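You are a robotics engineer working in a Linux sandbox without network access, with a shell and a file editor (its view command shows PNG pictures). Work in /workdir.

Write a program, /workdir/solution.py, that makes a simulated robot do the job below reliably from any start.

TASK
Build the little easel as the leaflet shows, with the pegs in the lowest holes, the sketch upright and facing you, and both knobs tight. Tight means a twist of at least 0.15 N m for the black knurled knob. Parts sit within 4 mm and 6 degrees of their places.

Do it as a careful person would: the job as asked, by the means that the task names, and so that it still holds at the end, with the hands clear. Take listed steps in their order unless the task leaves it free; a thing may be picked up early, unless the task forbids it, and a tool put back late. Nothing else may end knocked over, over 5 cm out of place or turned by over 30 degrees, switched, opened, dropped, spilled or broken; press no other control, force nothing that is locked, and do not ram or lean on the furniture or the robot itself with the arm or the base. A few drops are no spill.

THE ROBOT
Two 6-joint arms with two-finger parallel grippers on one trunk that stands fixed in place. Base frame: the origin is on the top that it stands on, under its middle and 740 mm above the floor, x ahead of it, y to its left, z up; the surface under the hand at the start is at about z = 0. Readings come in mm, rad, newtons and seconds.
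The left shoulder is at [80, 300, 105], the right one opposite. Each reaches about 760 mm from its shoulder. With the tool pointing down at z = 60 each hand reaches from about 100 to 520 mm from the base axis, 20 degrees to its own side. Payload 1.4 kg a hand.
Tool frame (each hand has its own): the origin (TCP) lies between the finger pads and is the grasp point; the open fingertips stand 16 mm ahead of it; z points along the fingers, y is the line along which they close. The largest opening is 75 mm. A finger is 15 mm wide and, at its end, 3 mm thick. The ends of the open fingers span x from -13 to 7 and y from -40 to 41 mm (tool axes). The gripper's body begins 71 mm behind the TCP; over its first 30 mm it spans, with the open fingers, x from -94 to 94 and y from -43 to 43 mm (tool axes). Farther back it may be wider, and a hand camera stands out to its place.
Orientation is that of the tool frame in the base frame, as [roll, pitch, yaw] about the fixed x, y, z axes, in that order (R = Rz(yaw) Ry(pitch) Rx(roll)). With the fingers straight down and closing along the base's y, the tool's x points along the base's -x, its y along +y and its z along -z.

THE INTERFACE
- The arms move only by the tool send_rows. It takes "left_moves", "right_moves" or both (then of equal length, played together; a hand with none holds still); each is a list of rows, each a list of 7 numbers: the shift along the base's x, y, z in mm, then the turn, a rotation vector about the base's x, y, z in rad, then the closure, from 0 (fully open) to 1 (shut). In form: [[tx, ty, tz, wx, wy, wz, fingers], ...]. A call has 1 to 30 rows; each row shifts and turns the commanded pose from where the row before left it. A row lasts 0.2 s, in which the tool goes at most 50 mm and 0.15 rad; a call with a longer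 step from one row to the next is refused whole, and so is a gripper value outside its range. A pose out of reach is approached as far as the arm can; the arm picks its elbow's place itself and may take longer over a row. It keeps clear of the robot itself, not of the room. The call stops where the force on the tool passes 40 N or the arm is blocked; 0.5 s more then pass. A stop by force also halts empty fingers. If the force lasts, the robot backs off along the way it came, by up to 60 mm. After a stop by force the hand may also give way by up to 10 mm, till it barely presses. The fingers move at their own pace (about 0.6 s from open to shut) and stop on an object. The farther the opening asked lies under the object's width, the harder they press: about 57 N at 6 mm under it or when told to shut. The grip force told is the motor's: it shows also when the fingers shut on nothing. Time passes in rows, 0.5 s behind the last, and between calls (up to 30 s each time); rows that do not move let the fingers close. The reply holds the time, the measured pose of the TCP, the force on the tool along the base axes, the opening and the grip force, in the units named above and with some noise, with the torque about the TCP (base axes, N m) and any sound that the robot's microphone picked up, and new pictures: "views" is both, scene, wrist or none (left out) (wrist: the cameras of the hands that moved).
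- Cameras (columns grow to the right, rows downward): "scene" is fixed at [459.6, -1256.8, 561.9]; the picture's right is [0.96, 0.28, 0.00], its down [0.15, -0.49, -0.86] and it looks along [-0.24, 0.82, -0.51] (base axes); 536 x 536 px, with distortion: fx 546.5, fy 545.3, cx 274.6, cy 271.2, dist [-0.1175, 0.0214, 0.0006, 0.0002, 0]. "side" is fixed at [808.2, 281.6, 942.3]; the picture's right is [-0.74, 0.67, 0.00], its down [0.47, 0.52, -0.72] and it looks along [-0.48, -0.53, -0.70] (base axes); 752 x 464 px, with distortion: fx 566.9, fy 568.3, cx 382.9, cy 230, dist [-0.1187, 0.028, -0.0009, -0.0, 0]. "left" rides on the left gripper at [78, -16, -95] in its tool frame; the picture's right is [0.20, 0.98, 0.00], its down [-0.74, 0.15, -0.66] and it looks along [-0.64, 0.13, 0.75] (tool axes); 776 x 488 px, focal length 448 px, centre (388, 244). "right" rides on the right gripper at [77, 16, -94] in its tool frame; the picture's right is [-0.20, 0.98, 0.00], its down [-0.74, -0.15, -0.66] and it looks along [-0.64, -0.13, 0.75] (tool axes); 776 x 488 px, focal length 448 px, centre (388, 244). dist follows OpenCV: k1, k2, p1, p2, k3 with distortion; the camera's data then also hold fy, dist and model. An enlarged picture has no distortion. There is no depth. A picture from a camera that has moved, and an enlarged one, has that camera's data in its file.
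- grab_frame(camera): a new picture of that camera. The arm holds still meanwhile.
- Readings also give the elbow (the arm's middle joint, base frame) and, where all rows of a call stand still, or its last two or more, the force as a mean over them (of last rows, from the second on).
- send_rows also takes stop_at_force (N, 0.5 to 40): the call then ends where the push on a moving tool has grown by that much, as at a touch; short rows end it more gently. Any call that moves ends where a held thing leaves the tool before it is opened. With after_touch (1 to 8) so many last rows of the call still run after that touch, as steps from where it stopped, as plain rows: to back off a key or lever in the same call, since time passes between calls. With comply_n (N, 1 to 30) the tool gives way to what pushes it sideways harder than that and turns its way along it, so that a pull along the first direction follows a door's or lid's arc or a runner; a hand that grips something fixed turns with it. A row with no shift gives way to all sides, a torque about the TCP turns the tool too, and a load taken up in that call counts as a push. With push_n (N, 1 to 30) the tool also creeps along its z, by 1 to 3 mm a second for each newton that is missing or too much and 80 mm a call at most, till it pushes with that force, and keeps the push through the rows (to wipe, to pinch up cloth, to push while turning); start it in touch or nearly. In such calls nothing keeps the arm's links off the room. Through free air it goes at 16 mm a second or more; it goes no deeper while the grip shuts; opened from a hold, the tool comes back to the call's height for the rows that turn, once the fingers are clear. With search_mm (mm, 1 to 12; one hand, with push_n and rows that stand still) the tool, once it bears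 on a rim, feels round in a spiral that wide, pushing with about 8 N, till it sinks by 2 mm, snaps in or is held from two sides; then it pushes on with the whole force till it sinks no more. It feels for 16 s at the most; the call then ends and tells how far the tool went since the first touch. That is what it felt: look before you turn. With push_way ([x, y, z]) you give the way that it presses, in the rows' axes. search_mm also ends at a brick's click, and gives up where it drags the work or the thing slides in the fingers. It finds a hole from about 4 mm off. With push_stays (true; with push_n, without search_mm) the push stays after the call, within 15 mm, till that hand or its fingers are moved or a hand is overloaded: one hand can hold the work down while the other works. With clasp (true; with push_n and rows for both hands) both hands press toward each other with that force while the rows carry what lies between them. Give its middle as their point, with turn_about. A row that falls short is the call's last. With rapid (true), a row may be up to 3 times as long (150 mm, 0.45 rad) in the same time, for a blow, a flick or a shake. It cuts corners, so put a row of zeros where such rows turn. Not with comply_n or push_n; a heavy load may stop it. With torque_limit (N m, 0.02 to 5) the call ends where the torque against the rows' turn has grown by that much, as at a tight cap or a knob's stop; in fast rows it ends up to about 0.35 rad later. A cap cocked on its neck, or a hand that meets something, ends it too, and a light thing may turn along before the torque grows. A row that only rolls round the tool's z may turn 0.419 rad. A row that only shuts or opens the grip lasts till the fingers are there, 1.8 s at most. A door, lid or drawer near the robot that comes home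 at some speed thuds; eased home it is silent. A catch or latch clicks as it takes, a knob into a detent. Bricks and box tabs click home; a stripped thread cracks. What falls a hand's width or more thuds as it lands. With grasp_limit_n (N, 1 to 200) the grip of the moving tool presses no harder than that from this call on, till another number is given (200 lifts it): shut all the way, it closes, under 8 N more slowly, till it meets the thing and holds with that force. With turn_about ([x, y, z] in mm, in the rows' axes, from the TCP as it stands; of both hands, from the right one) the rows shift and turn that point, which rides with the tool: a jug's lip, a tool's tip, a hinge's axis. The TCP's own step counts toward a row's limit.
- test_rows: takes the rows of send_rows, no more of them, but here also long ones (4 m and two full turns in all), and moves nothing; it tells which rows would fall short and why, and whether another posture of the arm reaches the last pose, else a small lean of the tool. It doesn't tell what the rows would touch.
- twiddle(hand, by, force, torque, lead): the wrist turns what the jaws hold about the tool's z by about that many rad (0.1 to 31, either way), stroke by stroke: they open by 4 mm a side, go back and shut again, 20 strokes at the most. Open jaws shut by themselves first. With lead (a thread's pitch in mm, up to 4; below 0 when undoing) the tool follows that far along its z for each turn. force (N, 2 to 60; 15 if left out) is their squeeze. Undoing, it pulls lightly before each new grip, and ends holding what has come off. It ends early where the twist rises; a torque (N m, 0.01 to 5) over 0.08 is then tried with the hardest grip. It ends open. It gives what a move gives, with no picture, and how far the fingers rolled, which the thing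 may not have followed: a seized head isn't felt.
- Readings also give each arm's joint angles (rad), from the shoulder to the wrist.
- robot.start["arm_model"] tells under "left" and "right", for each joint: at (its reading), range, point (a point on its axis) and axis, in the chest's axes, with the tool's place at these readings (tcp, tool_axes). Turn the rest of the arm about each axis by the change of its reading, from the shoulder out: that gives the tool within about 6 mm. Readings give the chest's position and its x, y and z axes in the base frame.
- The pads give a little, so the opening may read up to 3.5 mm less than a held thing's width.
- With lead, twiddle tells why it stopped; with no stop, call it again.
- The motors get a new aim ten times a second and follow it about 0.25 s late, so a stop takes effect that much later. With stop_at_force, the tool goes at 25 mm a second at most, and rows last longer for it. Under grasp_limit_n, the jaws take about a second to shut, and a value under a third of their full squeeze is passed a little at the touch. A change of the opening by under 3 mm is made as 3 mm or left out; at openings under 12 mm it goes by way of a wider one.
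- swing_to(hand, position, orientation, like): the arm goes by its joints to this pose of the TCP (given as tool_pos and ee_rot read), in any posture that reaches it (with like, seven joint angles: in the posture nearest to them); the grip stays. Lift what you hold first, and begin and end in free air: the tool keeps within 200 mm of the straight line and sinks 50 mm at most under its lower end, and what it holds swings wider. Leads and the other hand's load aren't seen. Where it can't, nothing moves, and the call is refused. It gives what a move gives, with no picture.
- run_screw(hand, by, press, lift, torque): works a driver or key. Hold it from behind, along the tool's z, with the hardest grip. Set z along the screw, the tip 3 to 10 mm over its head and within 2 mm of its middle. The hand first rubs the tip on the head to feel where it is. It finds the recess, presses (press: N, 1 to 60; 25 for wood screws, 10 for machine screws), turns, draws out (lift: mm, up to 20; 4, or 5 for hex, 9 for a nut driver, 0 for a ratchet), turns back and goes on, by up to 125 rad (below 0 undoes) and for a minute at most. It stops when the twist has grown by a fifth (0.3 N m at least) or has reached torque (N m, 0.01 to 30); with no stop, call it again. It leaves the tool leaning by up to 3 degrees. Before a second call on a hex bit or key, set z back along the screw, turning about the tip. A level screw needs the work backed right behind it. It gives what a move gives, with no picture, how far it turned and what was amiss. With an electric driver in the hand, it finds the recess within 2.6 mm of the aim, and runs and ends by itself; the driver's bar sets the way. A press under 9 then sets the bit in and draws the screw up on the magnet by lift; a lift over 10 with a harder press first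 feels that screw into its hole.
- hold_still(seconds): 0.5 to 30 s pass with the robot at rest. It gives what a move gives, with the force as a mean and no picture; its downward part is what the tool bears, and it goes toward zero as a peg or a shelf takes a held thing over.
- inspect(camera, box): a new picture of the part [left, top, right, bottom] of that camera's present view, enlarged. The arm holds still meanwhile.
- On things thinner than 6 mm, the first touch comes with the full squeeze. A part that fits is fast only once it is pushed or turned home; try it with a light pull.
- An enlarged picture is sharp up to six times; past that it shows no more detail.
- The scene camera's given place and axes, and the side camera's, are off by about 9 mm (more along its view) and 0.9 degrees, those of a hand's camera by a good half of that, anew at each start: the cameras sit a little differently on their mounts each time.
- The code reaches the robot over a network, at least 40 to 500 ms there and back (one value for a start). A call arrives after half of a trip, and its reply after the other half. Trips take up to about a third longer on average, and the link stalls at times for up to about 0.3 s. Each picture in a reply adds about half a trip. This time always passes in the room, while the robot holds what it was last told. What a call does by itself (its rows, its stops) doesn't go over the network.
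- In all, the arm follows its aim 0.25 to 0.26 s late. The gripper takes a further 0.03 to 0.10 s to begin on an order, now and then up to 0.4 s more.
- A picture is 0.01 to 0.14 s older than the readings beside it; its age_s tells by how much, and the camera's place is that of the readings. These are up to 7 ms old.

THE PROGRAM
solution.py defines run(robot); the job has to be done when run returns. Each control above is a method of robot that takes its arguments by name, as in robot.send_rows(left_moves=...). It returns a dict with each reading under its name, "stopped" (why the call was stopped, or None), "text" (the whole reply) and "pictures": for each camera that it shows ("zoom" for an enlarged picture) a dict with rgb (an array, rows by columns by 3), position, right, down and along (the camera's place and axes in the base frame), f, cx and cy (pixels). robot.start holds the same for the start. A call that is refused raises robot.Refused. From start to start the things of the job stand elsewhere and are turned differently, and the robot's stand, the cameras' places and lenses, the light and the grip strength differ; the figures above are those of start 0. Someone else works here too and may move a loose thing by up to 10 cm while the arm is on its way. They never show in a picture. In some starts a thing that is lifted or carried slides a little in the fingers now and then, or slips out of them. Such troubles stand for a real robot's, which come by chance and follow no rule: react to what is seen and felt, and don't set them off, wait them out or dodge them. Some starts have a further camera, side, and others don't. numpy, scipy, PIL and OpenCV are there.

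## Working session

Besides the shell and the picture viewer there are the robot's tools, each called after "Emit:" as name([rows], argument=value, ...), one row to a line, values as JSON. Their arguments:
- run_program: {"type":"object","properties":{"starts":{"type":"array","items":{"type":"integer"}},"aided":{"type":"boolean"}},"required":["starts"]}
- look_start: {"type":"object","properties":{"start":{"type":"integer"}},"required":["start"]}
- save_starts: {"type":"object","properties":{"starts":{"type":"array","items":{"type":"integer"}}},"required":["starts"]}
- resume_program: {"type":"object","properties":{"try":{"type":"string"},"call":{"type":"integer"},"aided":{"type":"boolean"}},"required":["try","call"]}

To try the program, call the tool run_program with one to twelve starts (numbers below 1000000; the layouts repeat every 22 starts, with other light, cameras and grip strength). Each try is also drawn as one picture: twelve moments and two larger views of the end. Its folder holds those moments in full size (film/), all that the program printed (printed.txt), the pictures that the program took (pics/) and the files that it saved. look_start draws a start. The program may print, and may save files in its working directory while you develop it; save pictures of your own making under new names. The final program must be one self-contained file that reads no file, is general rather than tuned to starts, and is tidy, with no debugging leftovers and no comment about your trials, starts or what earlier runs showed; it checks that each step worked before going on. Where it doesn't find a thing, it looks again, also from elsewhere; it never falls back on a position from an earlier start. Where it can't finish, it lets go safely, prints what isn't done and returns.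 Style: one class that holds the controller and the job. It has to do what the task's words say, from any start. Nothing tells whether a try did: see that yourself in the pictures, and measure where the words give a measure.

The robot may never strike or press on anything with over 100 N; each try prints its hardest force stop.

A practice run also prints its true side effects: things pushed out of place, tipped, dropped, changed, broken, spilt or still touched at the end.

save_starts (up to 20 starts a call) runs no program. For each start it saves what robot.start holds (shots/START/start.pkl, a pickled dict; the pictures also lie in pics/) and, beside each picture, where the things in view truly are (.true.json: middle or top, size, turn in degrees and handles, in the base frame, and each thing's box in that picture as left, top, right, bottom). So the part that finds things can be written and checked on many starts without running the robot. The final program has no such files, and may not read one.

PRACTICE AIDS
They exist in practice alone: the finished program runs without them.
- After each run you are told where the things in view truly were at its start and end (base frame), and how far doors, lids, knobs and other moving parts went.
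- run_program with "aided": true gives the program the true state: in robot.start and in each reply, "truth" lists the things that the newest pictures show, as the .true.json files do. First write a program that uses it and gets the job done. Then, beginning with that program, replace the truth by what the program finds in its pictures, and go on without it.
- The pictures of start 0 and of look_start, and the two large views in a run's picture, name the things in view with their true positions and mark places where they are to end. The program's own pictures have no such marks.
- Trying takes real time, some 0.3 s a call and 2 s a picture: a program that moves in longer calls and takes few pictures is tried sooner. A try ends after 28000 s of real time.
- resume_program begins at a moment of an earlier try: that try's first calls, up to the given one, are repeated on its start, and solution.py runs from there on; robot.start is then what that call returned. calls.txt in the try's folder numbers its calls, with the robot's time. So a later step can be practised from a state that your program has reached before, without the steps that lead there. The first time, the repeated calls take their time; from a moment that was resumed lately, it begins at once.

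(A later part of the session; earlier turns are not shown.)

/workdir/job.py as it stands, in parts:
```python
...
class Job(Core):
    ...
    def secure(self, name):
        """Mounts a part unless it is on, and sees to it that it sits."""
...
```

```bash
cd /workdir && cat > sm.sh <<'E'
#!/bin/bash
grep -n "^SAY\|^== [a-z]\|^slide\|MEND\|^shove\|^stroke\|^led in" runs/$1/log.txt | sed -E 's/ +/ /g; s/\[ /[/g; s/\[.secure.*//' | cut -c1-${2:-110}
E
chmod +x sm.sh; ./sm.sh 025_start25 | cut -d: -f2- | sed 's/^led in/L/' | tr '\n' '|'; echo; echo;  ./sm.sh 025_start27 | cut -d: -f2- | sed 's/^led in/L/'| tr '\n' '|'
```

```text
== plinth err[6.4 1. -0. ]; ledge TRUE[-134.4 -378.8 12. ] err[2.7 -0.4 -0. ] yaw-10 tilt0; clamp TRUE[19.|L trough [0.05 -0.38 0.02 -0.09 0.1 -0.19]|== trough TRUE[55.7 -1.6 31. ] err[-0.1 1.4 -0. ] yaw-1 tilt0|slide plinth 21 [369.24 -278.38 -62. ] [-31.76 82.2 37.57]|L upright 1 [2.41 -1.08 24.47 -0.88 0.26 0.76]|L upright 1 [-0.17 -0.32 14.3 -0.05 0.64 -0.38]|== upright 1 TRUE[0.5 -60.2 121. ] err[-0.6 0.1 0.8] yaw-180 tilt0|L upright 2 [2.28 -1.28 23.7 -0.79 -0.85 0.67]|L upright 2 [0.11 -0.28 15.45 0.29 0.79 -0.06]|== upright 2 TRUE[-0. 60.1 121. ] err[-0.2 -0.2 0.8] yaw-180 tilt0|SAY setback: the knob 2 is not where it was |L brace 1 [-0.85 0.02 6.72 -1.26 0.64 0.47]|== brace 1 TRUE[-35. -60.5 39. ] err[-0.1 0.1 0.5] yaw0 tilt0|SAY setback: the knob 2 is not where it was |L brace 2 [0.09 0.45 4.36 -0.29 0.1 0.59]|== brace 2 TRUE[-35.7 60. 39. ] err[0.6 -0.2 0.6] yaw0 tilt0|slide upright 1 21 [369.24 -278.38 -104. ] [0. -9.01 83.12]|L peg 1 [0.75 0.05 23.02 0.61 0.12 0.07]|== peg 1 TRUE[7.8 -59. 70. ] err[-1. -0.9 -0.2] yaw4 tilt91|L peg 2 [0.67 0.65 27.91 0.78 -0.28 0.32]|L peg 2 [0.5 -0.11 25.4 0.14 0.28 -0.17]|== peg 2 TRUE[6.9 60.4 70.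 ] err[0.2 -0.1 -0.4] yaw7 tilt92|L ledge [-0.37 0.48 120.16 0.11 0.1 0.1 ]|== ledge TRUE[9.4 0.6 90. ] err[-0.1 -0.5 0.3] yaw1 tilt1|L sketch [-1.27 -0.59 12.02 -0.13 -0.23 1.08]|== sketch TRUE[22.6 1.4 137. ] err[-3.6 -0.5 -1.6] yaw0 tilt2|L clamp [-0.01 -0.43 19.96 -0.03 0.63 0.06]|== clamp TRUE[9.6 -0.4 188. ] err[-1. -1. 0.7] yaw0 tilt3|L rail [-0.85 -0.09 11.58 -0.28 0.55 0.44]|== rail TRUE[2. 2.1 222. ] err[-1.2 -0.8 0.6] yaw-179 tilt1|L knob 2 [0.92 0.66 2.85 0.99 0.43 0.1 ]|L knob 2 [2.27 -4.41 2.44 -0.03 0.47 -0.05]|L knob 2 [1.01 -0.67 -0.3 0.18 0.23 0.01]|== knob 2 TRUE[1.9 60.4 243. ] err[-0.4 -0.3 0.5] yaw75 tilt0|L knob 1 [-2.38 1.12 2.78 1.14 1.22 0.63]|L knob 1 [1.68 -3.97 2.45 0.11 0.86 0.71]|L knob 1 [0.75 -0.48 -0.23 -0.33 -0.14 0.15]|== knob 1 TRUE[1.9 -60.3 243. ] err[-1.2 0.4 0.3] yaw66 tilt0|shove [-70 82 14] 13 114.4494174432777|shove [83 -82 14] 11 77.70931232925432|shove [83 -82 14] 11 77.71411215460614|shove [-54 -100 14] 5 20.43247627484709|== plinth err[40.8 -47.1 -0.4]|SAY setback: the fingers missed the knob 2 ['tighten', 'tighten', 'stroke']|SAY setback: the arm was stopped on its way: stopped in row 10 (right hand): the force on the tool passed|SAY setback: the plinth is not where it was ['recover', 'confirm', 'lose']|shove [-54 -100 14] 13 75.27217618065822|shove [83 -82 14] 7 29.399086958416547|== plinth err[4.9 -0.7 -0.4]|stroke knob 2 340.0 220.0 None 5.57|stroke knob 2 340.0 220.0 None 5.23|stroke knob 2 340.0 220.0 None 4.9|stroke knob 2 340.0 220.0 None 4.57|stroke knob 2 340.0 220.0 None 4.21|stroke knob 2 340.0 220.0 None 3.87|stroke knob 2 340.0 220.0 None 3.54|stroke knob 2 340.0 220.0 None 3.21|stroke knob 2 340.0 220.0 None 2.99|stroke knob 2 340.0 220.0 None 2.65|stroke knob 2 340.0 220.0 None 2.32|stroke knob 2 340.0 220.0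 None 1.99|stroke knob 2 340.0 220.0 None 1.77|stroke knob 2 340.0 220.0 None 1.43|stroke knob 2 340.0 220.0 None 1.1|stroke knob 2 340.0 300.0 None 0.99|stroke knob 2 300.0 260.0 None 0.77|stroke knob 2 260.0 220.0 None 0.73|stroke knob 2 340.0 300.0 None 0.66|stroke knob 2 300.0 260.0 None 0.57|stroke knob 2 260.0 220.0 None 0.46|stroke knob 2 340.0 300.0 None 0.33|stroke knob 2 300.0 260.0 None 0.25|stroke knob 2 260.0 220.0 None 0.18|stroke knob 2 340.0 300.0 None -0.02|stroke knob 2 300.0 260.0 None -0.05|

== plinth err[-5.2 1.8 0.1]; ledge TRUE[94.8 -326.4 12. ] err[-3.4 -0.7 0.1] yaw23 tilt0; clamp TRUE[190.5|L trough [-1.83 -0.55 3.6 0.28 0.38 -0.11]|L trough [1.43 0.35 1.31 -0.05 -0.83 -0.19]|== trough TRUE[57.2 1.9 31. ] err[-0.2 -1.5 0.7] yaw1 tilt0|slide plinth 21 [392.57 -229.31 -54. ] [-31.76 82.2 37.57]|L upright 1 [-0.02 -0.03 16.61 -0.19 -0.18 0.28]|== upright 1 TRUE[0.4 -61.1 121. ] err[-0.2 1. 1.1] yaw-180 tilt0|L upright 2 [1.64 0.87 23.06 -0.91 -1.69 0.8 ]|L upright 2 [-0.31 -0.19 13.04 0.29 1.61 -0.38]|== upright 2 TRUE[0. 59.1 121. ] err[-0.2 0.9 0.8] yaw-180 tilt0|L brace 1 [-1.31 -0.09 5.21 0.1 1.44 0.31]|== brace 1 TRUE[-34.8 -60.2 39. ] err[-0.4 -0.2 0.6] yaw0 tilt0|L brace 2 [1.49 -2.23 12.51 -0.89 -0.55 0.98]|L brace 2 [-1.1 -0.09 5.43 0.26 1.38 -0.59]|== brace 2 TRUE[-36. 60.6 39. ] err[0.8 -0.7 0.6] yaw0 tilt0|slide upright 1 21 [392.57 -229.31 -96. ] [0. -9.01 83.12]|L peg 1 [0.63 0.01 24.52 -0.45 0.99 -0.31]|== peg 1 TRUE[6.6 -61. 70. ] err[-0.2 0.7 -0.3] yaw2 tilt91|L peg 2 [4.59 1.04 29.58 0.72 -0.67 0.07]|L peg 2 [5.8 -2.21 29.65 1.05 -0.07 -0.51]|L peg 2 [-0.79 1.07 28.33 0.99 1.05 1.47]|L peg 2 [0.71 0.37 24.7 -0.24 0.53 0.57]|== peg 2 TRUE[6.5 60. 70. ] err[-0.2 0.2 -0.6] yaw4 tilt91|SAY setback: the clamp is not where it was |L ledge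 [0.04 0. 119.27 -0.13 0.46 -0.06]|== ledge TRUE[9.5 0. 90. ] err[-0.1 0.3 0.3] yaw0 tilt1|L sketch [1.54 -5.95 9.91 -1.7 -0.02 -0.08]|L sketch [-0.63 3.57 12.58 1.09 0.12 0.28]|L sketch [1.14 -4.05 9.68 -1.97 0.02 0.37]|L sketch [-0.48 0.98 9.85 0.02 0.2 0.12]|== sketch TRUE[22.5 -1. 137. ] err[-0.7 0.4 0.1] yaw0 tilt2|L clamp [-0.35 -0.4 19.12 -0.47 0.5 0.04]|== clamp TRUE[10.5 -1. 188. ] err[-1.1 0.2 0.9] yaw0 tilt3|L rail [-1.31 -0.91 10.76 -0.19 0.74 0.01]|== rail TRUE[0.5 1. 222. ] err[-1.1 0.3 0.7] yaw-179 tilt0|L knob 2 [0.92 -2.49 2.74 0.65 0.12 0.18]|L knob 2 [1.07 -0.26 -0.32 -0.03 0.33 -0.49]|== knob 2 TRUE[1.5 62. 243. ] err[-1.9 -0.3 0.5] yaw16 tilt1|L knob 1 [-0.93 0.21 2.7 0.8 0.77 0.43]|L knob 1 [1.17 -4.31 2.55 0.14 1.31 0.67]|L knob 1 [-0.47 -2.86 2.56 -0.6 1.44 0.44]|L knob 1 [2.4 2.6 2.52 0.66 0.01 0.36]|L knob 1 [0.98 -1.17 -0.28 0.07 0.03 0.29]|== knob 1 TRUE[1.5 -61. 243. ] err[-0.9 0.5 0.7] yaw30 tilt0|shove [-70 82 14] 13 118.80088916974432|shove [-54 -100 14] 13 79.61143589007497|shove [-54 -100 14] 9 28.665783706665138|== plinth err[-65.2 -77.5 -0.3]|SAY setback: the knob 2 does not show as it should ['tighten', 'tighten', 'reach', 'expect']|SAY setback: the arm was stopped on its way: stopped in row 6 (right hand): the arm was blocked (hand on |SAY setback: the arm was stopped on its way: stopped in row 6 (right hand): the arm was blocked (hand on |SAY setback: the plinth is not where it was ['recover', 'confirm', 'lose']|SAY nowhere to be seen: plinth ['recover', 'locate']|SAY the knob 2 is not tight; the knob 1 is not tight |
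```

```bash
cd /workdir; ls; wc -l geo.py arm.py things.py core.py job.py drv.py; cat drv.py
```

```text
__pycache__
arm.py
ba.py
ck.py
core.py
dbg.py
devk.py
drv.py
drv_chain.py
drv_survey.py
dump.py
e1.py
e2.py
ed.py
fake.py
fk2.py
fk3.py
fkall.sh
geo.py
job.py
lay.py
lds.py
m.png
m2.png
mont.py
old
ov.py
pics
replay.py
runs
shots
show.py
sm.sh
solution.py
start0
stiff.py
t14.py
t_a.py
t_b.py
t_c.py
t_det.py
t_k.py
t_k2.py
t_leaf.py
t_m.py
t_opt.py
t_opt2.py
t_peg.py
t_rep.py
t_stat.py
t_sv.py
t_sw.py
t_tr.py
t_truth.py
t_turn.py
things.py
truth.pkl
   391 geo.py
    98 arm.py
   173 things.py
   517 core.py
   780 job.py
    38 drv.py
  1997 total
import sys,glob,traceback; sys.path.insert(0,'/workdir')
from devk import *
from job import *
import job
LIMIT=3600; STOP=os.environ.get("STOP"); RESUME=None
class Done(BaseException): pass
class B(DevMix,Job):
    def say(s,*a): s.robot.log('==',*a)
    def calibrate(s):
        s.log('FOUND',s.known()); s.save('survey'); Job.calibrate(s); s.log('FIXED',s.fixed); s.check(); s.save('cal')
    def secure(s,name):
        new=not s.mounted(name)
        if new: s.log('STEP',name)
        Job.secure(s,name)
        if new: s.log('OFF',name,s.off_seat(name)); s.check([name]); s.save(name.replace(' ',''))
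        if name==STOP: raise Done
    def face_robot(s):
        new=s.askew(s.pose('plinth'))>=10
        if new: s.log('STEP face')
        Job.face_robot(s)
        if new: s.check(['plinth']); s.save('face%d'%len(s.tight))
    def tighten(s,name):
        s.log('STEP tighten',name); Job.tighten(s,name); s.check([name]); s.save('tight'+name[-1])
    def recover(s):
        s.log('RECOVER'); s.fails=getattr(s,'fails',0)+1
        if s.fails>5: raise Done
        Job.recover(s)
def run(robot):
    watchdog(LIMIT)
    if RESUME and robot.start.get('time_s',0)>1: b=B.restore(robot,RESUME)
    else: b=B(Proxy(robot))
    def tell(*a):
        e=sys.exc_info()[1]; where=[x.name for x in traceback.extract_tb(e.__traceback__)][2:] if e else ''
        print(f'#{b.robot.n}',*a,*where); b.log('SAY',*a,where)
    job.print=tell
    try: b.run()
    except Done: pass
    b.check(); print('calls',b.robot.n,'t %.0f'%b.robot.time,'real %.0f'%(time.time()-b.robot.t0))
```

```bash
cd /workdir; cat geo.py arm.py
```

```text
import cv2
import numpy as np
from scipy.spatial import ConvexHull
from scipy.spatial.transform import Rotation

X, Y, Z = np.eye(3)


# ---------------------------------------------------------------- rigid motions (4 x 4, mm)

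def unit(v):
    return np.asarray(v, float) / np.linalg.norm(v)


def cross(a, b):
    return a[..., [1, 2, 0]] * b[..., [2, 0, 1]] - a[..., [2, 0, 1]] * b[..., [1, 2, 0]]


def rot(vector):
    return cv2.Rodrigues(np.array(vector, float))[0]


def rotvec(R):
    return Rotation.from_matrix(R[:3, :3]).as_rotvec()


def frame(p=(0, 0, 0), R=None):
    T = np.eye(4)
    T[:3, 3] = p
    if R is not None:
        T[:3, :3] = R
    return T


def shift(x=0.0, y=0.0, z=0.0):
    return frame((x, y, z))


def turn(axis, degrees):
    return frame(R=rot(np.asarray(axis, float) * np.radians(degrees)))


def flat(x, y, yaw):
    return shift(x, y) @ turn(Z, yaw)


def about(point, T):
    """The motion T, made about this point instead of the origin."""
    return frame(point) @ T @ frame(-np.array(point, float))


def inv(T):
    return frame(-T[:3, :3].T @ T[:3, 3], T[:3, :3].T)


def apply(T, points):
    return np.asarray(points, float) @ T[:3, :3].T + T[:3, 3]


def twist(d):
    return frame(d[:3], rot(d[3:]))


def untwist(T):
    return np.r_[T[:3, 3], rotvec(T)]


def adjoint(T):
    """Carries a small change of pose (shift, turn) from the frame T into the frame in which T is given."""
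    R = T[:3, :3]
    return np.block([[R, np.cross(np.eye(3), T[:3, 3]) @ R], [0 * R, R]])


def between(A, B, share):
    return A @ twist(share * untwist(inv(A) @ B))


def heading(T):
    return np.degrees(np.arctan2(T[1, 0], T[0, 0]))


def wrap(degrees, period=360.0):
    return (degrees + period / 2) % period - period / 2


def gap(A, B):
    """Distance in mm and angle in degrees between two poses."""
    return np.linalg.norm(A[:3, 3] - B[:3, 3]), np.degrees(np.linalg.norm(rotvec(inv(A) @ B)))


def spread(mm, degrees):
    """Standard deviations of a pose along and about its own axes."""
    return np.r_[np.broadcast_to(mm, 3), np.radians(np.broadcast_to(degrees, 3))]


# ---------------------------------------------------------------- shapes
# A shape is a dict of "edges" (rows: end, end, the two faces' normals, the darker side or zeros),
# "rods" (base, axis, radius, length), "solids" (convex, rows: normal and distance) and its plain "body".

def shape(*pieces):
    whole = {key: [item for piece in pieces for item in piece.get(key, [])] for key in ("edges", "rods", "solids")}
    return whole | {"body": pieces[0].get("body", {"rods": [], "solids": []} | pieces[0])}


def placed(model, T):
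    R = T[:3, :3]
    return {"edges": [np.r_[apply(T, edge[:2]), edge[2:] @ R.T] for edge in map(np.array, model["edges"])],
            "rods": [(apply(T, base), R @ axis, *size) for base, axis, *size in model["rods"]],
            "solids": moved(model["solids"], T)}


def prism(outline, axis, low, high):
    """A convex outline, given in the two other axes, drawn out along an axis."""
    way = np.eye(3)[axis]
    ring = np.insert(np.array(outline, float), axis, 0.0, axis=1)
    after = np.roll(ring, -1, axis=0)
    normals = np.array([unit(cross(b - a, way)) for a, b in zip(ring, after)])
    normals *= np.sign(normals[0] @ (ring[0] - ring.mean(0)))
    edges = []
    for a, b, n, before in zip(ring, after, normals, np.roll(normals, 1, axis=0)):
        edges += [(a + low * way, b + low * way, n, -way, 0 * n), (a + high * way, b + high * way, n, way, 0 * n),
                  (a + low * way, a + high * way, n, before, 0 * n)]
    planes = [[*n, n @ a] for a, n in zip(ring, normals)] + [[*way, high], [*-way, -low]]
    return {"edges": edges, "solids": [np.array(planes)]}


def rectangle(u0, u1, v0, v1):
    return [(u0, v0), (u1, v0), (u1, v1), (u0, v1)]


def circle(u, v, radius, corners=12):
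    angles = np.arange(corners) * 2 * np.pi / corners
    radius *= 1 + (np.pi / corners) ** 2 / 3
    return list(zip(u + radius * np.cos(angles), v + radius * np.sin(angles)))


def box(x0, x1, y0, y1, z0, z1):
    return prism(rectangle(x0, x1, y0, y1), 2, z0, z1)


def opening(outline, axis, level, facing, dark=1.0, skip=()):
    """The rim of a hole in the face that lies at this level and looks along or against the axis."""
    normal = np.eye(3)[axis] * facing
    ring = np.insert(np.array(outline, float), axis, level, axis=1)
    edges = []
    for i, (a, b) in enumerate(zip(ring, np.roll(ring, -1, axis=0))):
        inward = unit(cross(b - a, normal))
        if i not in skip:
            edges.append((a, b, normal, normal, dark * inward * np.sign(inward @ (ring.mean(0) - a))))
    return {"edges": edges}


def rod(u, v, radius, low, high, ends=(True, True)):
    """A cylinder along z."""
    body = prism(circle(u, v, radius, 16), 2, low, high)
    rims = [e for i, e in enumerate(body["edges"]) if i % 3 < 2 and ends[i % 3]]
    return {"edges": rims, "solids": body["solids"], "rods": [(np.array([u, v, low]), Z, radius, high - low)]}


def corners(x0, x1, y0, y1, z0, z1):
    return np.array([[x, y, z] for x in (x0, x1) for y in (y0, y1) for z in (z0, z1)], float)


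def hull(points):
    planes = ConvexHull(points).equations
    return np.unique(np.c_[planes[:, :-1], -planes[:, -1]].round(5), axis=0)


def skin(corners, spacing):
    """Points spread over the surface of the corners' convex hull."""
    points = []
    for triangle in corners[ConvexHull(corners).simplices]:
        count = int(np.ptp(triangle, axis=0).max() / spacing * 3) + 1
        i, j = np.triu_indices(count + 1)
        points.append(np.c_[i, j - i, count - j] / count @ triangle)
    points = np.concatenate(points)
    return np.r_[corners, points[np.unique(np.round(points / spacing), axis=0, return_index=True)[1]]]


def wire(model, spacing=8.0):
    """Points along a shape's edges."""
    lines = [edge[:2] for edge in model["edges"]] + [(a, a + axis * length) for a, axis, _, length in model["rods"]]
    points = np.concatenate([np.linspace(a, b, int(np.linalg.norm(b - a) / spacing) + 2) for a, b in lines])
    return points[np.unique(np.round(points / 3), axis=0, return_index=True)[1]]


def moved(solids, T):
    return [np.c_[s[:, :3] @ T[:3, :3].T, s[:, 3] + s[:, :3] @ T[:3, :3].T @ T[:3, 3]] for s in solids]


# ---------------------------------------------------------------- pictures

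def camera_pose(picture):
    axes = np.array([picture["right"], picture["down"], picture["along"]], float).T
    return frame(picture["position"], Rotation.from_matrix(axes).as_matrix())


def make_view(picture):
    """An undistorted picture with its lens and the channels in which edges are sought."""
    rgb = np.ascontiguousarray(picture["rgb"])
    f, centre = picture["f"], np.array([picture["cx"], picture["cy"]], float) - 0.5
    if picture.get("dist") is not None and np.any(picture["dist"]):
        given = np.array([[f, 0, centre[0]], [0, picture.get("fy", f), centre[1]], [0, 0, 1]])
        wanted = np.array([[f, 0, centre[0]], [0, f, centre[1]], [0, 0, 1]])
        rgb = cv2.undistort(rgb, given, np.array(picture["dist"], float), None, wanted)
    soft = cv2.GaussianBlur(rgb.astype(np.float32), (0, 0), 0.7)
    red, green, blue = np.moveaxis(np.sqrt(soft / np.percentile(soft[::4, ::4, 1], 90) + 0.05), 2, 0)
    channels = np.dstack([(red + green + blue) / 3, 1.2 * (red - blue)]).astype(np.float32)
    grain = np.median(np.linalg.norm(channels[::3, 2:] - channels[::3, :-2], axis=2)) / 2
    return {"rgb": rgb, "channels": channels, "grain": 0.005 + 1.5 * grain, "f": f, "centre": centre,
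            "pose": camera_pose(picture)}


def pixels(view, points):
    """Where points, given in the camera's frame, show in its picture."""
    return points[..., :2] / np.maximum(points[..., 2:], 1.0) * view["f"] + view["centre"]


def in_picture(view, uv, margin=0):
    height, width = view["rgb"].shape[:2]
    return (uv >= margin).all(-1) & (uv[..., 0] < width - 1 - margin) & (uv[..., 1] < height - 1 - margin)


def behind(points, eye, solids, inset):
    """Which points lie behind one of the convex solids, seen from the eye."""
    covered = np.zeros(len(points), bool)
    for planes in solids:
        room = planes[:, 3] - inset - planes[:, :3] @ eye
        rate = (points - eye) @ planes[:, :3].T
        at = room / np.where(np.abs(rate) < 1e-9, 1e-9, rate)
        covered |= np.where(rate < 0, at, 0).max(1) < np.where(rate >= 0, at, 1).min(1).clip(None, 1)
    return covered


def visible_pieces(view, model, T, others=(), size=12.0):
    """Short pieces of the model's edges that the picture should show: middle, half span, darker side."""
    eye = inv(T)[:3, 3]
    edges = np.array(model["edges"]).reshape(-1, 5, 3)
    sight = eye - (edges[:, 0] + edges[:, 1]) / 2
    sight /= np.linalg.norm(sight, axis=1)[:, None]
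    edges = list(edges[np.maximum((sight * edges[:, 2]).sum(1), (sight * edges[:, 3]).sum(1)) > 0.08])
    for base, axis, radius, length in model["rods"]:
        out = eye - base - axis * ((eye - base) @ axis)
        ratio = min(radius / np.linalg.norm(out), 1.0)
        for side in (-1, 1):
            a = base + radius * (ratio * unit(out) + side * np.sqrt(1 - ratio ** 2) * cross(axis, unit(out)))
            edges.append(np.array([a, a + axis * length, 0 * a, 0 * a, 0 * a]))
    if not edges:
        return np.zeros((3, 0, 3))
    edges = np.array(edges)
    ends = pixels(view, apply(T, edges[:, :2]))
    lengths = np.linalg.norm(ends[:, 0] - ends[:, 1], axis=1)
    counts = np.where(lengths < 1.5, 0, np.clip(np.round(lengths / size), 1, 60)).astype(int)
    index = np.repeat(np.arange(len(edges)), counts)
    share = (np.arange(len(index)) - np.repeat(np.cumsum(counts) - counts, counts) + 0.5) / counts[index]
    span = (edges[:, 1] - edges[:, 0])[index]
    middle = edges[index, 0] + span * share[:, None]
    seen = apply(T, middle)
    uv = pixels(view, seen)
    keep = (seen[:, 2] > 15) & in_picture(view, uv, 3) & ~behind(middle, eye, model["solids"], 0.5)
    keep[keep] = ~behind(seen[keep], np.zeros(3), others, -0.7)
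    return middle[keep], (span / counts[index, None] / 2)[keep], edges[index, 4][keep]


def edge_profiles(view, T, pieces, reach):
    """How much of an edge there is across each piece, and how the piece moves across itself with the pose."""
    middle, half, dark = pieces
    seen = apply(T, middle)
    uv = pixels(view, seen)
    along = (pixels(view, apply(T, middle + half)) - pixels(view, apply(T, middle - half))) / 2
    normal = along[:, ::-1] * [1, -1] / np.linalg.norm(along, axis=1)[:, None]
    steps = np.arange(-reach - 1, reach + 2)
    grid = (uv[:, None, None] + along[:, None, None] * np.linspace(-0.7, 0.7, 5)[None, :, None, None]
            + normal[:, None, None] * steps[None, None, :, None]).astype(np.float32)
    samples = cv2.remap(view["channels"], grid.reshape(-1, len(steps), 2), None, cv2.INTER_LINEAR,
                        borderMode=cv2.BORDER_REPLICATE).reshape(len(uv), 5, len(steps), 2).mean(1)
    slope = (samples[:, 2:] - samples[:, :-2]) / 2
    strength = np.linalg.norm(slope, axis=2)
    darker = np.sign(((pixels(view, apply(T, middle + dark * 0.1)) - uv) * normal).sum(1).round(6))
    strength[slope[:, :, 0] * darker[:, None] > 0] *= 0.25
    pull = view["f"] / seen[:, 2:] * np.c_[normal, -(normal * seen[:, :2]).sum(1) / seen[:, 2]] @ T[:3, :3]
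    return strength, np.c_[pull, cross(middle, pull)]


def edge_peaks(view, strength, most=8):
    """Offsets in pixels and weights (0 to 1) of the clearest edges in each profile."""
    left, mid, right = strength[:, :-2], strength[:, 1:-1], strength[:, 2:]
    height = np.where((mid > left) & (mid >= right), mid, 0.0)
    order = np.argsort(-height, axis=1)[:, :most]
    left, mid, right, height = (np.take_along_axis(a, order, 1) for a in (left, mid, right, height))
    fine = np.clip(0.5 * (left - right) / np.minimum(left - 2 * mid + right, -1e-9), -0.5, 0.5)
    weight = height ** 4 / (height ** 4 + view["grain"] ** 4) * (0.5 + 0.5 * height / (height + 0.04))
    return order + 1 + fine - (strength.shape[1] - 1) / 2, weight


def align(offsets, weights, J, root, start, tolerance, rounds):
    """Pulls many guesses of a pose's change (in units of root) onto the nearest edges; gives them with scores."""
    A = J @ root
    outer = (A[:, :, None] * A[:, None, :]).reshape(len(A), -1)
    guesses = start
    for width in np.geomspace(tolerance[0], tolerance[1], rounds):
        miss = offsets[None] - (guesses @ A.T)[:, :, None]
        like = weights[None] * np.exp(-0.5 * (miss / width) ** 2)
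        total = like.sum(2) + 0.1
        trust = like.sum(2) / total * (like * weights[None]).sum(2) / total / (3 * width ** 2)
        aim = (like * offsets[None]).sum(2) / (like.sum(2) + 1e-12)
        H = (trust @ outer).reshape(-1, A.shape[1], A.shape[1]) + np.eye(A.shape[1])
        guesses = np.linalg.solve(H, ((trust * aim) @ A)[:, :, None])[:, :, 0]
    like = (weights[None] * np.exp(-0.5 * ((offsets[None] - (guesses @ A.T)[:, :, None]) / 1.2) ** 2)).max(2)
    return guesses, like, trust


def search(view, model, T, others, root, change, random):
    """The likeliest change of the pose T within the doubt (root of its covariance), sought around the given one."""
    pose = T @ twist(change)
    pieces = visible_pieces(view, model, pose, others, 18.0)
    if len(pieces[0]) < 5:
        return change
    sway = np.linalg.norm(edge_profiles(view, pose, pieces, 1)[1] @ root, axis=1)
    reach = int(np.clip(3.3 * np.percentile(sway, 90), 6, 90))
    strength, J = edge_profiles(view, pose, pieces, reach)
    offsets, weights = edge_peaks(view, strength)
    width, A = max(reach / 14, 1.5), J @ root
    cells = np.arange(-reach, reach + 1)
    table = (weights[:, :, None] * np.exp(-0.5 * ((offsets[:, :, None] - cells) / width) ** 2)).max(1)
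    here = np.linalg.solve(root, change)
    guesses = np.r_[[here], random.normal(size=(3000, 6)) * random.uniform(0.3, 1.5, (3000, 1))]
    if change.any():
        loose = np.linalg.cholesky(np.linalg.inv(A.T @ A / (3 * len(A) * width ** 2) + np.eye(6)))
        guesses[1:] = here + 1.5 * guesses[1:] @ loose.T
    for jitter in (0.35, 0.15, 0.0):
        at = np.clip(np.round((guesses - here) @ A.T).astype(int) + reach, 0, 2 * reach)
        guesses = guesses[np.argsort(0.4 * (guesses ** 2).sum(1) - table[np.arange(len(A)), at].sum(1))[:50]]
        if jitter:
            guesses = np.r_[guesses, np.repeat(guesses, 25, axis=0) + jitter * random.normal(size=(1250, 6))]
    guesses, like, _ = align(offsets + (J @ change)[:, None], weights, J, root, np.r_[guesses, [here]], (width, 1.0), 7)
    best = root @ guesses[np.argmax(like.sum(1) - 0.4 * (guesses ** 2).sum(1))]
    return untwist(inv(T) @ pose @ twist(best - change))


def fit(view, model, T, doubt, others=()):
    """The model's pose in the camera's frame, from a guess and its doubt (deviations or a covariance).

    Gives the pose, what the picture alone tells about it (the inverse of a covariance), the share
    of the expected edges that were found, and how many pieces were expected."""
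    cover = np.diag(doubt ** 2) if np.ndim(doubt) == 1 else doubt
    root = np.linalg.cholesky(cover + 1e-12 * np.eye(6))
    random = np.random.default_rng(0)
    change = np.zeros(6)
    for _ in range(2):
        change = search(view, model, T, others, root, change, random)
    for widths in ((2.5, 1.0), (1.2, 0.7)):
        pose = T @ twist(change)
        pieces = visible_pieces(view, model, pose, others)
        if len(pieces[0]) < 5:
            return {"pose": T, "share": 0.0, "pieces": 0, "odds": 0.0}
        strength, J = edge_profiles(view, pose, pieces, 7)
        offsets, weights = edge_peaks(view, strength, 3)
        start = np.linalg.solve(root, change)[None]
        guesses, like, trust = align(offsets + (J @ change)[:, None], weights, J, root, start, widths, 5)
        change = untwist(inv(T) @ pose @ twist(root @ guesses[0] - change))
    return {"pose": T @ twist(change), "info": (J.T * trust[0]) @ J, "pull": np.linalg.solve(root.T, guesses[0]),
            "share": float((like[0] > 0.25).mean()), "pieces": len(J), "odds": float(np.linalg.norm(guesses[0]))}


def tints(rgb):
    """Each pixel's warmth and lightness, counted from the table's, which is the bluest thing in view."""
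    logs = np.log(cv2.GaussianBlur(rgb.astype(np.float32), (0, 0), 1.0) + 6)
    tint = np.dstack([logs[..., 0] - logs[..., 2], logs.mean(2)])
    lit = tint[::3, ::3][rgb[::3, ::3].max(2) > 25]
    return tint - np.median(lit[lit[:, 0] < np.percentile(lit[:, 0], 5) + 0.12], axis=0)


def likeness(tint, bounds):
    """From -1 to 1, how well each tint keeps within the bounds."""
    warmth, lightness = np.moveaxis(tint, 2, 0)
    return np.min([(warmth - bounds[0]) / 0.06, (bounds[1] - warmth) / 0.06,
                   (lightness - bounds[2]) / 0.15, (bounds[3] - lightness) / 0.15], axis=0).clip(-1, 1)


def footprints(inside, around, places, outline, headings, cell):
    """How well a convex outline fits at these cells of two maps, at its best heading, and that heading."""
    sides, reach = hull(outline), int(np.linalg.norm(outline, axis=1).max() / cell) + 5
    spots = np.random.default_rng(0).uniform(-reach * cell, reach * cell, (6000, 2))
    beyond = (spots @ sides[:, :2].T - sides[:, 2]).max(1)
    probes = spots[(beyond < -2) & (beyond > -40)][:70], spots[(beyond > 3) & (beyond < 12)][:110]
    maps, stride = [np.pad(values, reach).ravel() for values in (inside, around)], [inside.shape[1] + 2 * reach, 1]
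    index = (places + reach) @ stride
    scores = [sum(values[index[:, None] + np.round(points @ turn(Z, -degrees)[:2, :2] / cell).astype(int) @ stride].mean(1) / 2
                  for values, points in zip(maps, probes)) for degrees in headings]
    return np.max(scores, axis=0), headings[np.argmax(scores, axis=0)]
from geo import *

# ---------------------------------------------------------------- the right arm, which does the whole job

STAND = np.array([60.0, -300.0, 0.0])
LINKS = np.array([[0, 0, 0], [20, 0, 105], [0, 0, 264], [-60, 0, 245], [0, 0, 73.9], [0, 0, 0]])
AXES = [2, 1, 1, 1, 0, 2]
REACH = np.array([44, 0, 167.0])
LIMITS = np.array([[-2.0, -1.536, 0.45, -1.536, -1.536, -2.059], [2.0, 2.059, 3.054, 1.536, 1.536, 2.059]])
FLEX = np.radians([0, 0.04, 0.06, 0.55, 0.4, 0.4])
PLAY = np.radians([0.25, 0.22, 0.25, 0.3, 0.3, 0.35])
GIVE = 1 / np.array([350, 350, 350, 35, 35, 35])
MOUNT = twist([77.8, 16.1, -95.3, -0.5154, -0.6321, 1.6896])


def spin(axis, angles):
    """Turns about x, y or z (0, 1, 2) by an array of angles in rad."""
    T = np.tile(np.eye(4), np.shape(angles) + (1, 1))
    i, j = (axis + 1) % 3, (axis + 2) % 3
    T[..., i, i] = T[..., j, j] = np.cos(angles)
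    T[..., j, i] = np.sin(angles)
    T[..., i, j] = -np.sin(angles)
    return T


def chain(q):
    """The frames of the six links and of the tool, for one or many sets of joint angles."""
    T, frames = frame(STAND), []
    for i, (link, axis) in enumerate(zip(LINKS, AXES)):
        T = T @ frame(link) @ spin(axis, q[..., i])
        frames.append(T)
    return np.stack(frames + [T @ frame(REACH)], axis=-3)


def joints(T):
    """The joint angles for one or many poses of the tool; a pose out of reach gives a straight elbow."""
    wrist = T[..., :3, 3] - T[..., :3, :3] @ REACH - STAND
    pan = np.arctan2(wrist[..., 1], wrist[..., 0])
    R = spin(2, -pan) @ T
    pitch = np.arctan2(R[..., 0, 2], R[..., 2, 2]) % (2 * np.pi)
    out = np.hypot(wrist[..., 0], wrist[..., 1]) - LINKS[1, 0] - LINKS[4, 2] * np.sin(pitch)
    up = wrist[..., 2] - LINKS[1, 2] - LINKS[4, 2] * np.cos(pitch)
    upper, fore = np.linalg.norm(LINKS[2:4], axis=1)
    bend = np.arccos(np.clip((out ** 2 + up ** 2 - upper ** 2 - fore ** 2) / (2 * upper * fore), -1, 1))
    shoulder = np.arctan2(out, up) - np.arctan2(fore * np.sin(bend), upper + fore * np.cos(bend))
    elbow = bend - np.arctan2(LINKS[3, 0], LINKS[3, 2])
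    return np.stack([pan, shoulder, elbow, pitch - shoulder - elbow, -np.arcsin(np.clip(R[..., 1, 2], -1, 1)),
                     np.arctan2(R[..., 1, 0], R[..., 1, 1])], axis=-1)


def burden(q):
    """The torque in N m that the arm's own weight puts on each joint, roughly."""
    F = chain(q)
    at = F[:, :3, 3]
    masses = [((at[1] + at[2]) / 2, 1.2, 2), ((at[2] + at[3]) / 2, 0.9, 3), ((at[3] + at[4]) / 2, 0.45, 4),
              (apply(F[5], [0, 0, 36]), 0.35, 5), (apply(F[6], [-38, 0, -85]), 0.7, 6)]
    axes = F[np.arange(6), :3, AXES]
    return sum(np.where(np.arange(6) < count, (cross(place - at[:6], -Z) * axes).sum(1), 0) * kg * 0.00981
               for place, kg, count in masses)


def pressing(T, point, way, depth):
    """The aim that makes the soft arm, with its tool at T, push a point of the room straight along a way."""
    q = joints(T)
    F = chain(q)[:6]
    lever = cross(F[np.arange(6), :3, AXES], point - F[:, :3, 3]) @ way
    return chain(q + depth * GIVE * lever / (GIVE @ lever ** 2))[6]


def arm_pieces():
    """Convex pieces of the arm: the link that carries each, the way it goes as the fingers open, planes, points."""
    tip = np.r_[corners(-7, 4.5, 0, 3.3, 16, 16), corners(-31, 5, 0, 8, -11, -11)]
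    root = np.r_[corners(-31, 5, 0, 8, -11, -11), corners(-62, 5, 1, 22, -45, -45), corners(-93, 5, 3, 22, -55, -71)]
    camera = apply(MOUNT, corners(-12, 12, -12, 12, -27, -1))
    stalk = np.r_[corners(-12, -12, -7, 7, -116, -101), apply(MOUNT, corners(-7, 7, -7, 7, -21, -7))]
    pieces = [(6, 0, camera, 10), (6, 0, stalk, 11), (6, 0, corners(-94, 10, -43, 43, -101, -71), 14),
              (6, 0, corners(-77, -11, -33, 33, -200, -101), 22), (3, 0, corners(-76, 34, -36, 36, -36, 106), 24),
              (2, 0, corners(-85, -5, -32, 32, 0, 235), 30), (1, 0, corners(-38, 38, -42, 42, 0, 305), 38)]
    pieces += [(6, side, part * [1, side, 1], pitch) for part, pitch in ((tip, 6), (root, 11)) for side in (1, -1)]
    return [(link, side, hull(part), skin(np.unique(part, axis=0), pitch)) for link, side, part, pitch in pieces]


def finger_outline(width):
    """The outline of the two fingers as the hand's camera sees it, in the tool's frame."""
    edges = []
    for side in (1, -1):
        points = [[4.5, 0, 16], [-6.8, 0, 16], [-52.7, 2.6, -35], [4.5, 3.3, 16], [4.7, 8, -11.3], [5, 21.9, -45]]
        tip, heel, slope, outer, kink, root = (points + Y * width / 2) * [1, side, 1]
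        edges += [(heel, slope, X, X, side * Y), (outer, kink, X, X, -side * Y), (kink, root, X, X, -side * Y),
                  (tip, outer, X, X, -Z)]
    return shape({"edges": edges})


ARM = arm_pieces()
# Joint angles at which the hand's camera overlooks the table, stretch by stretch.
SURVEY = np.radians([[20, -19, 73, 80, -20, 105], [-10, -10, 83, 80, -50, 105], [-35, -19, 73, 80, -20, 105],
                     [-50, -10, 83, 80, -40, 105], [-77, -19, 73, 80, -28, 100]])
ROBOT = [corners(-50, 50, -50, 50, 0, 900), corners(0, 500, 250, 350, 0, 450)]
```

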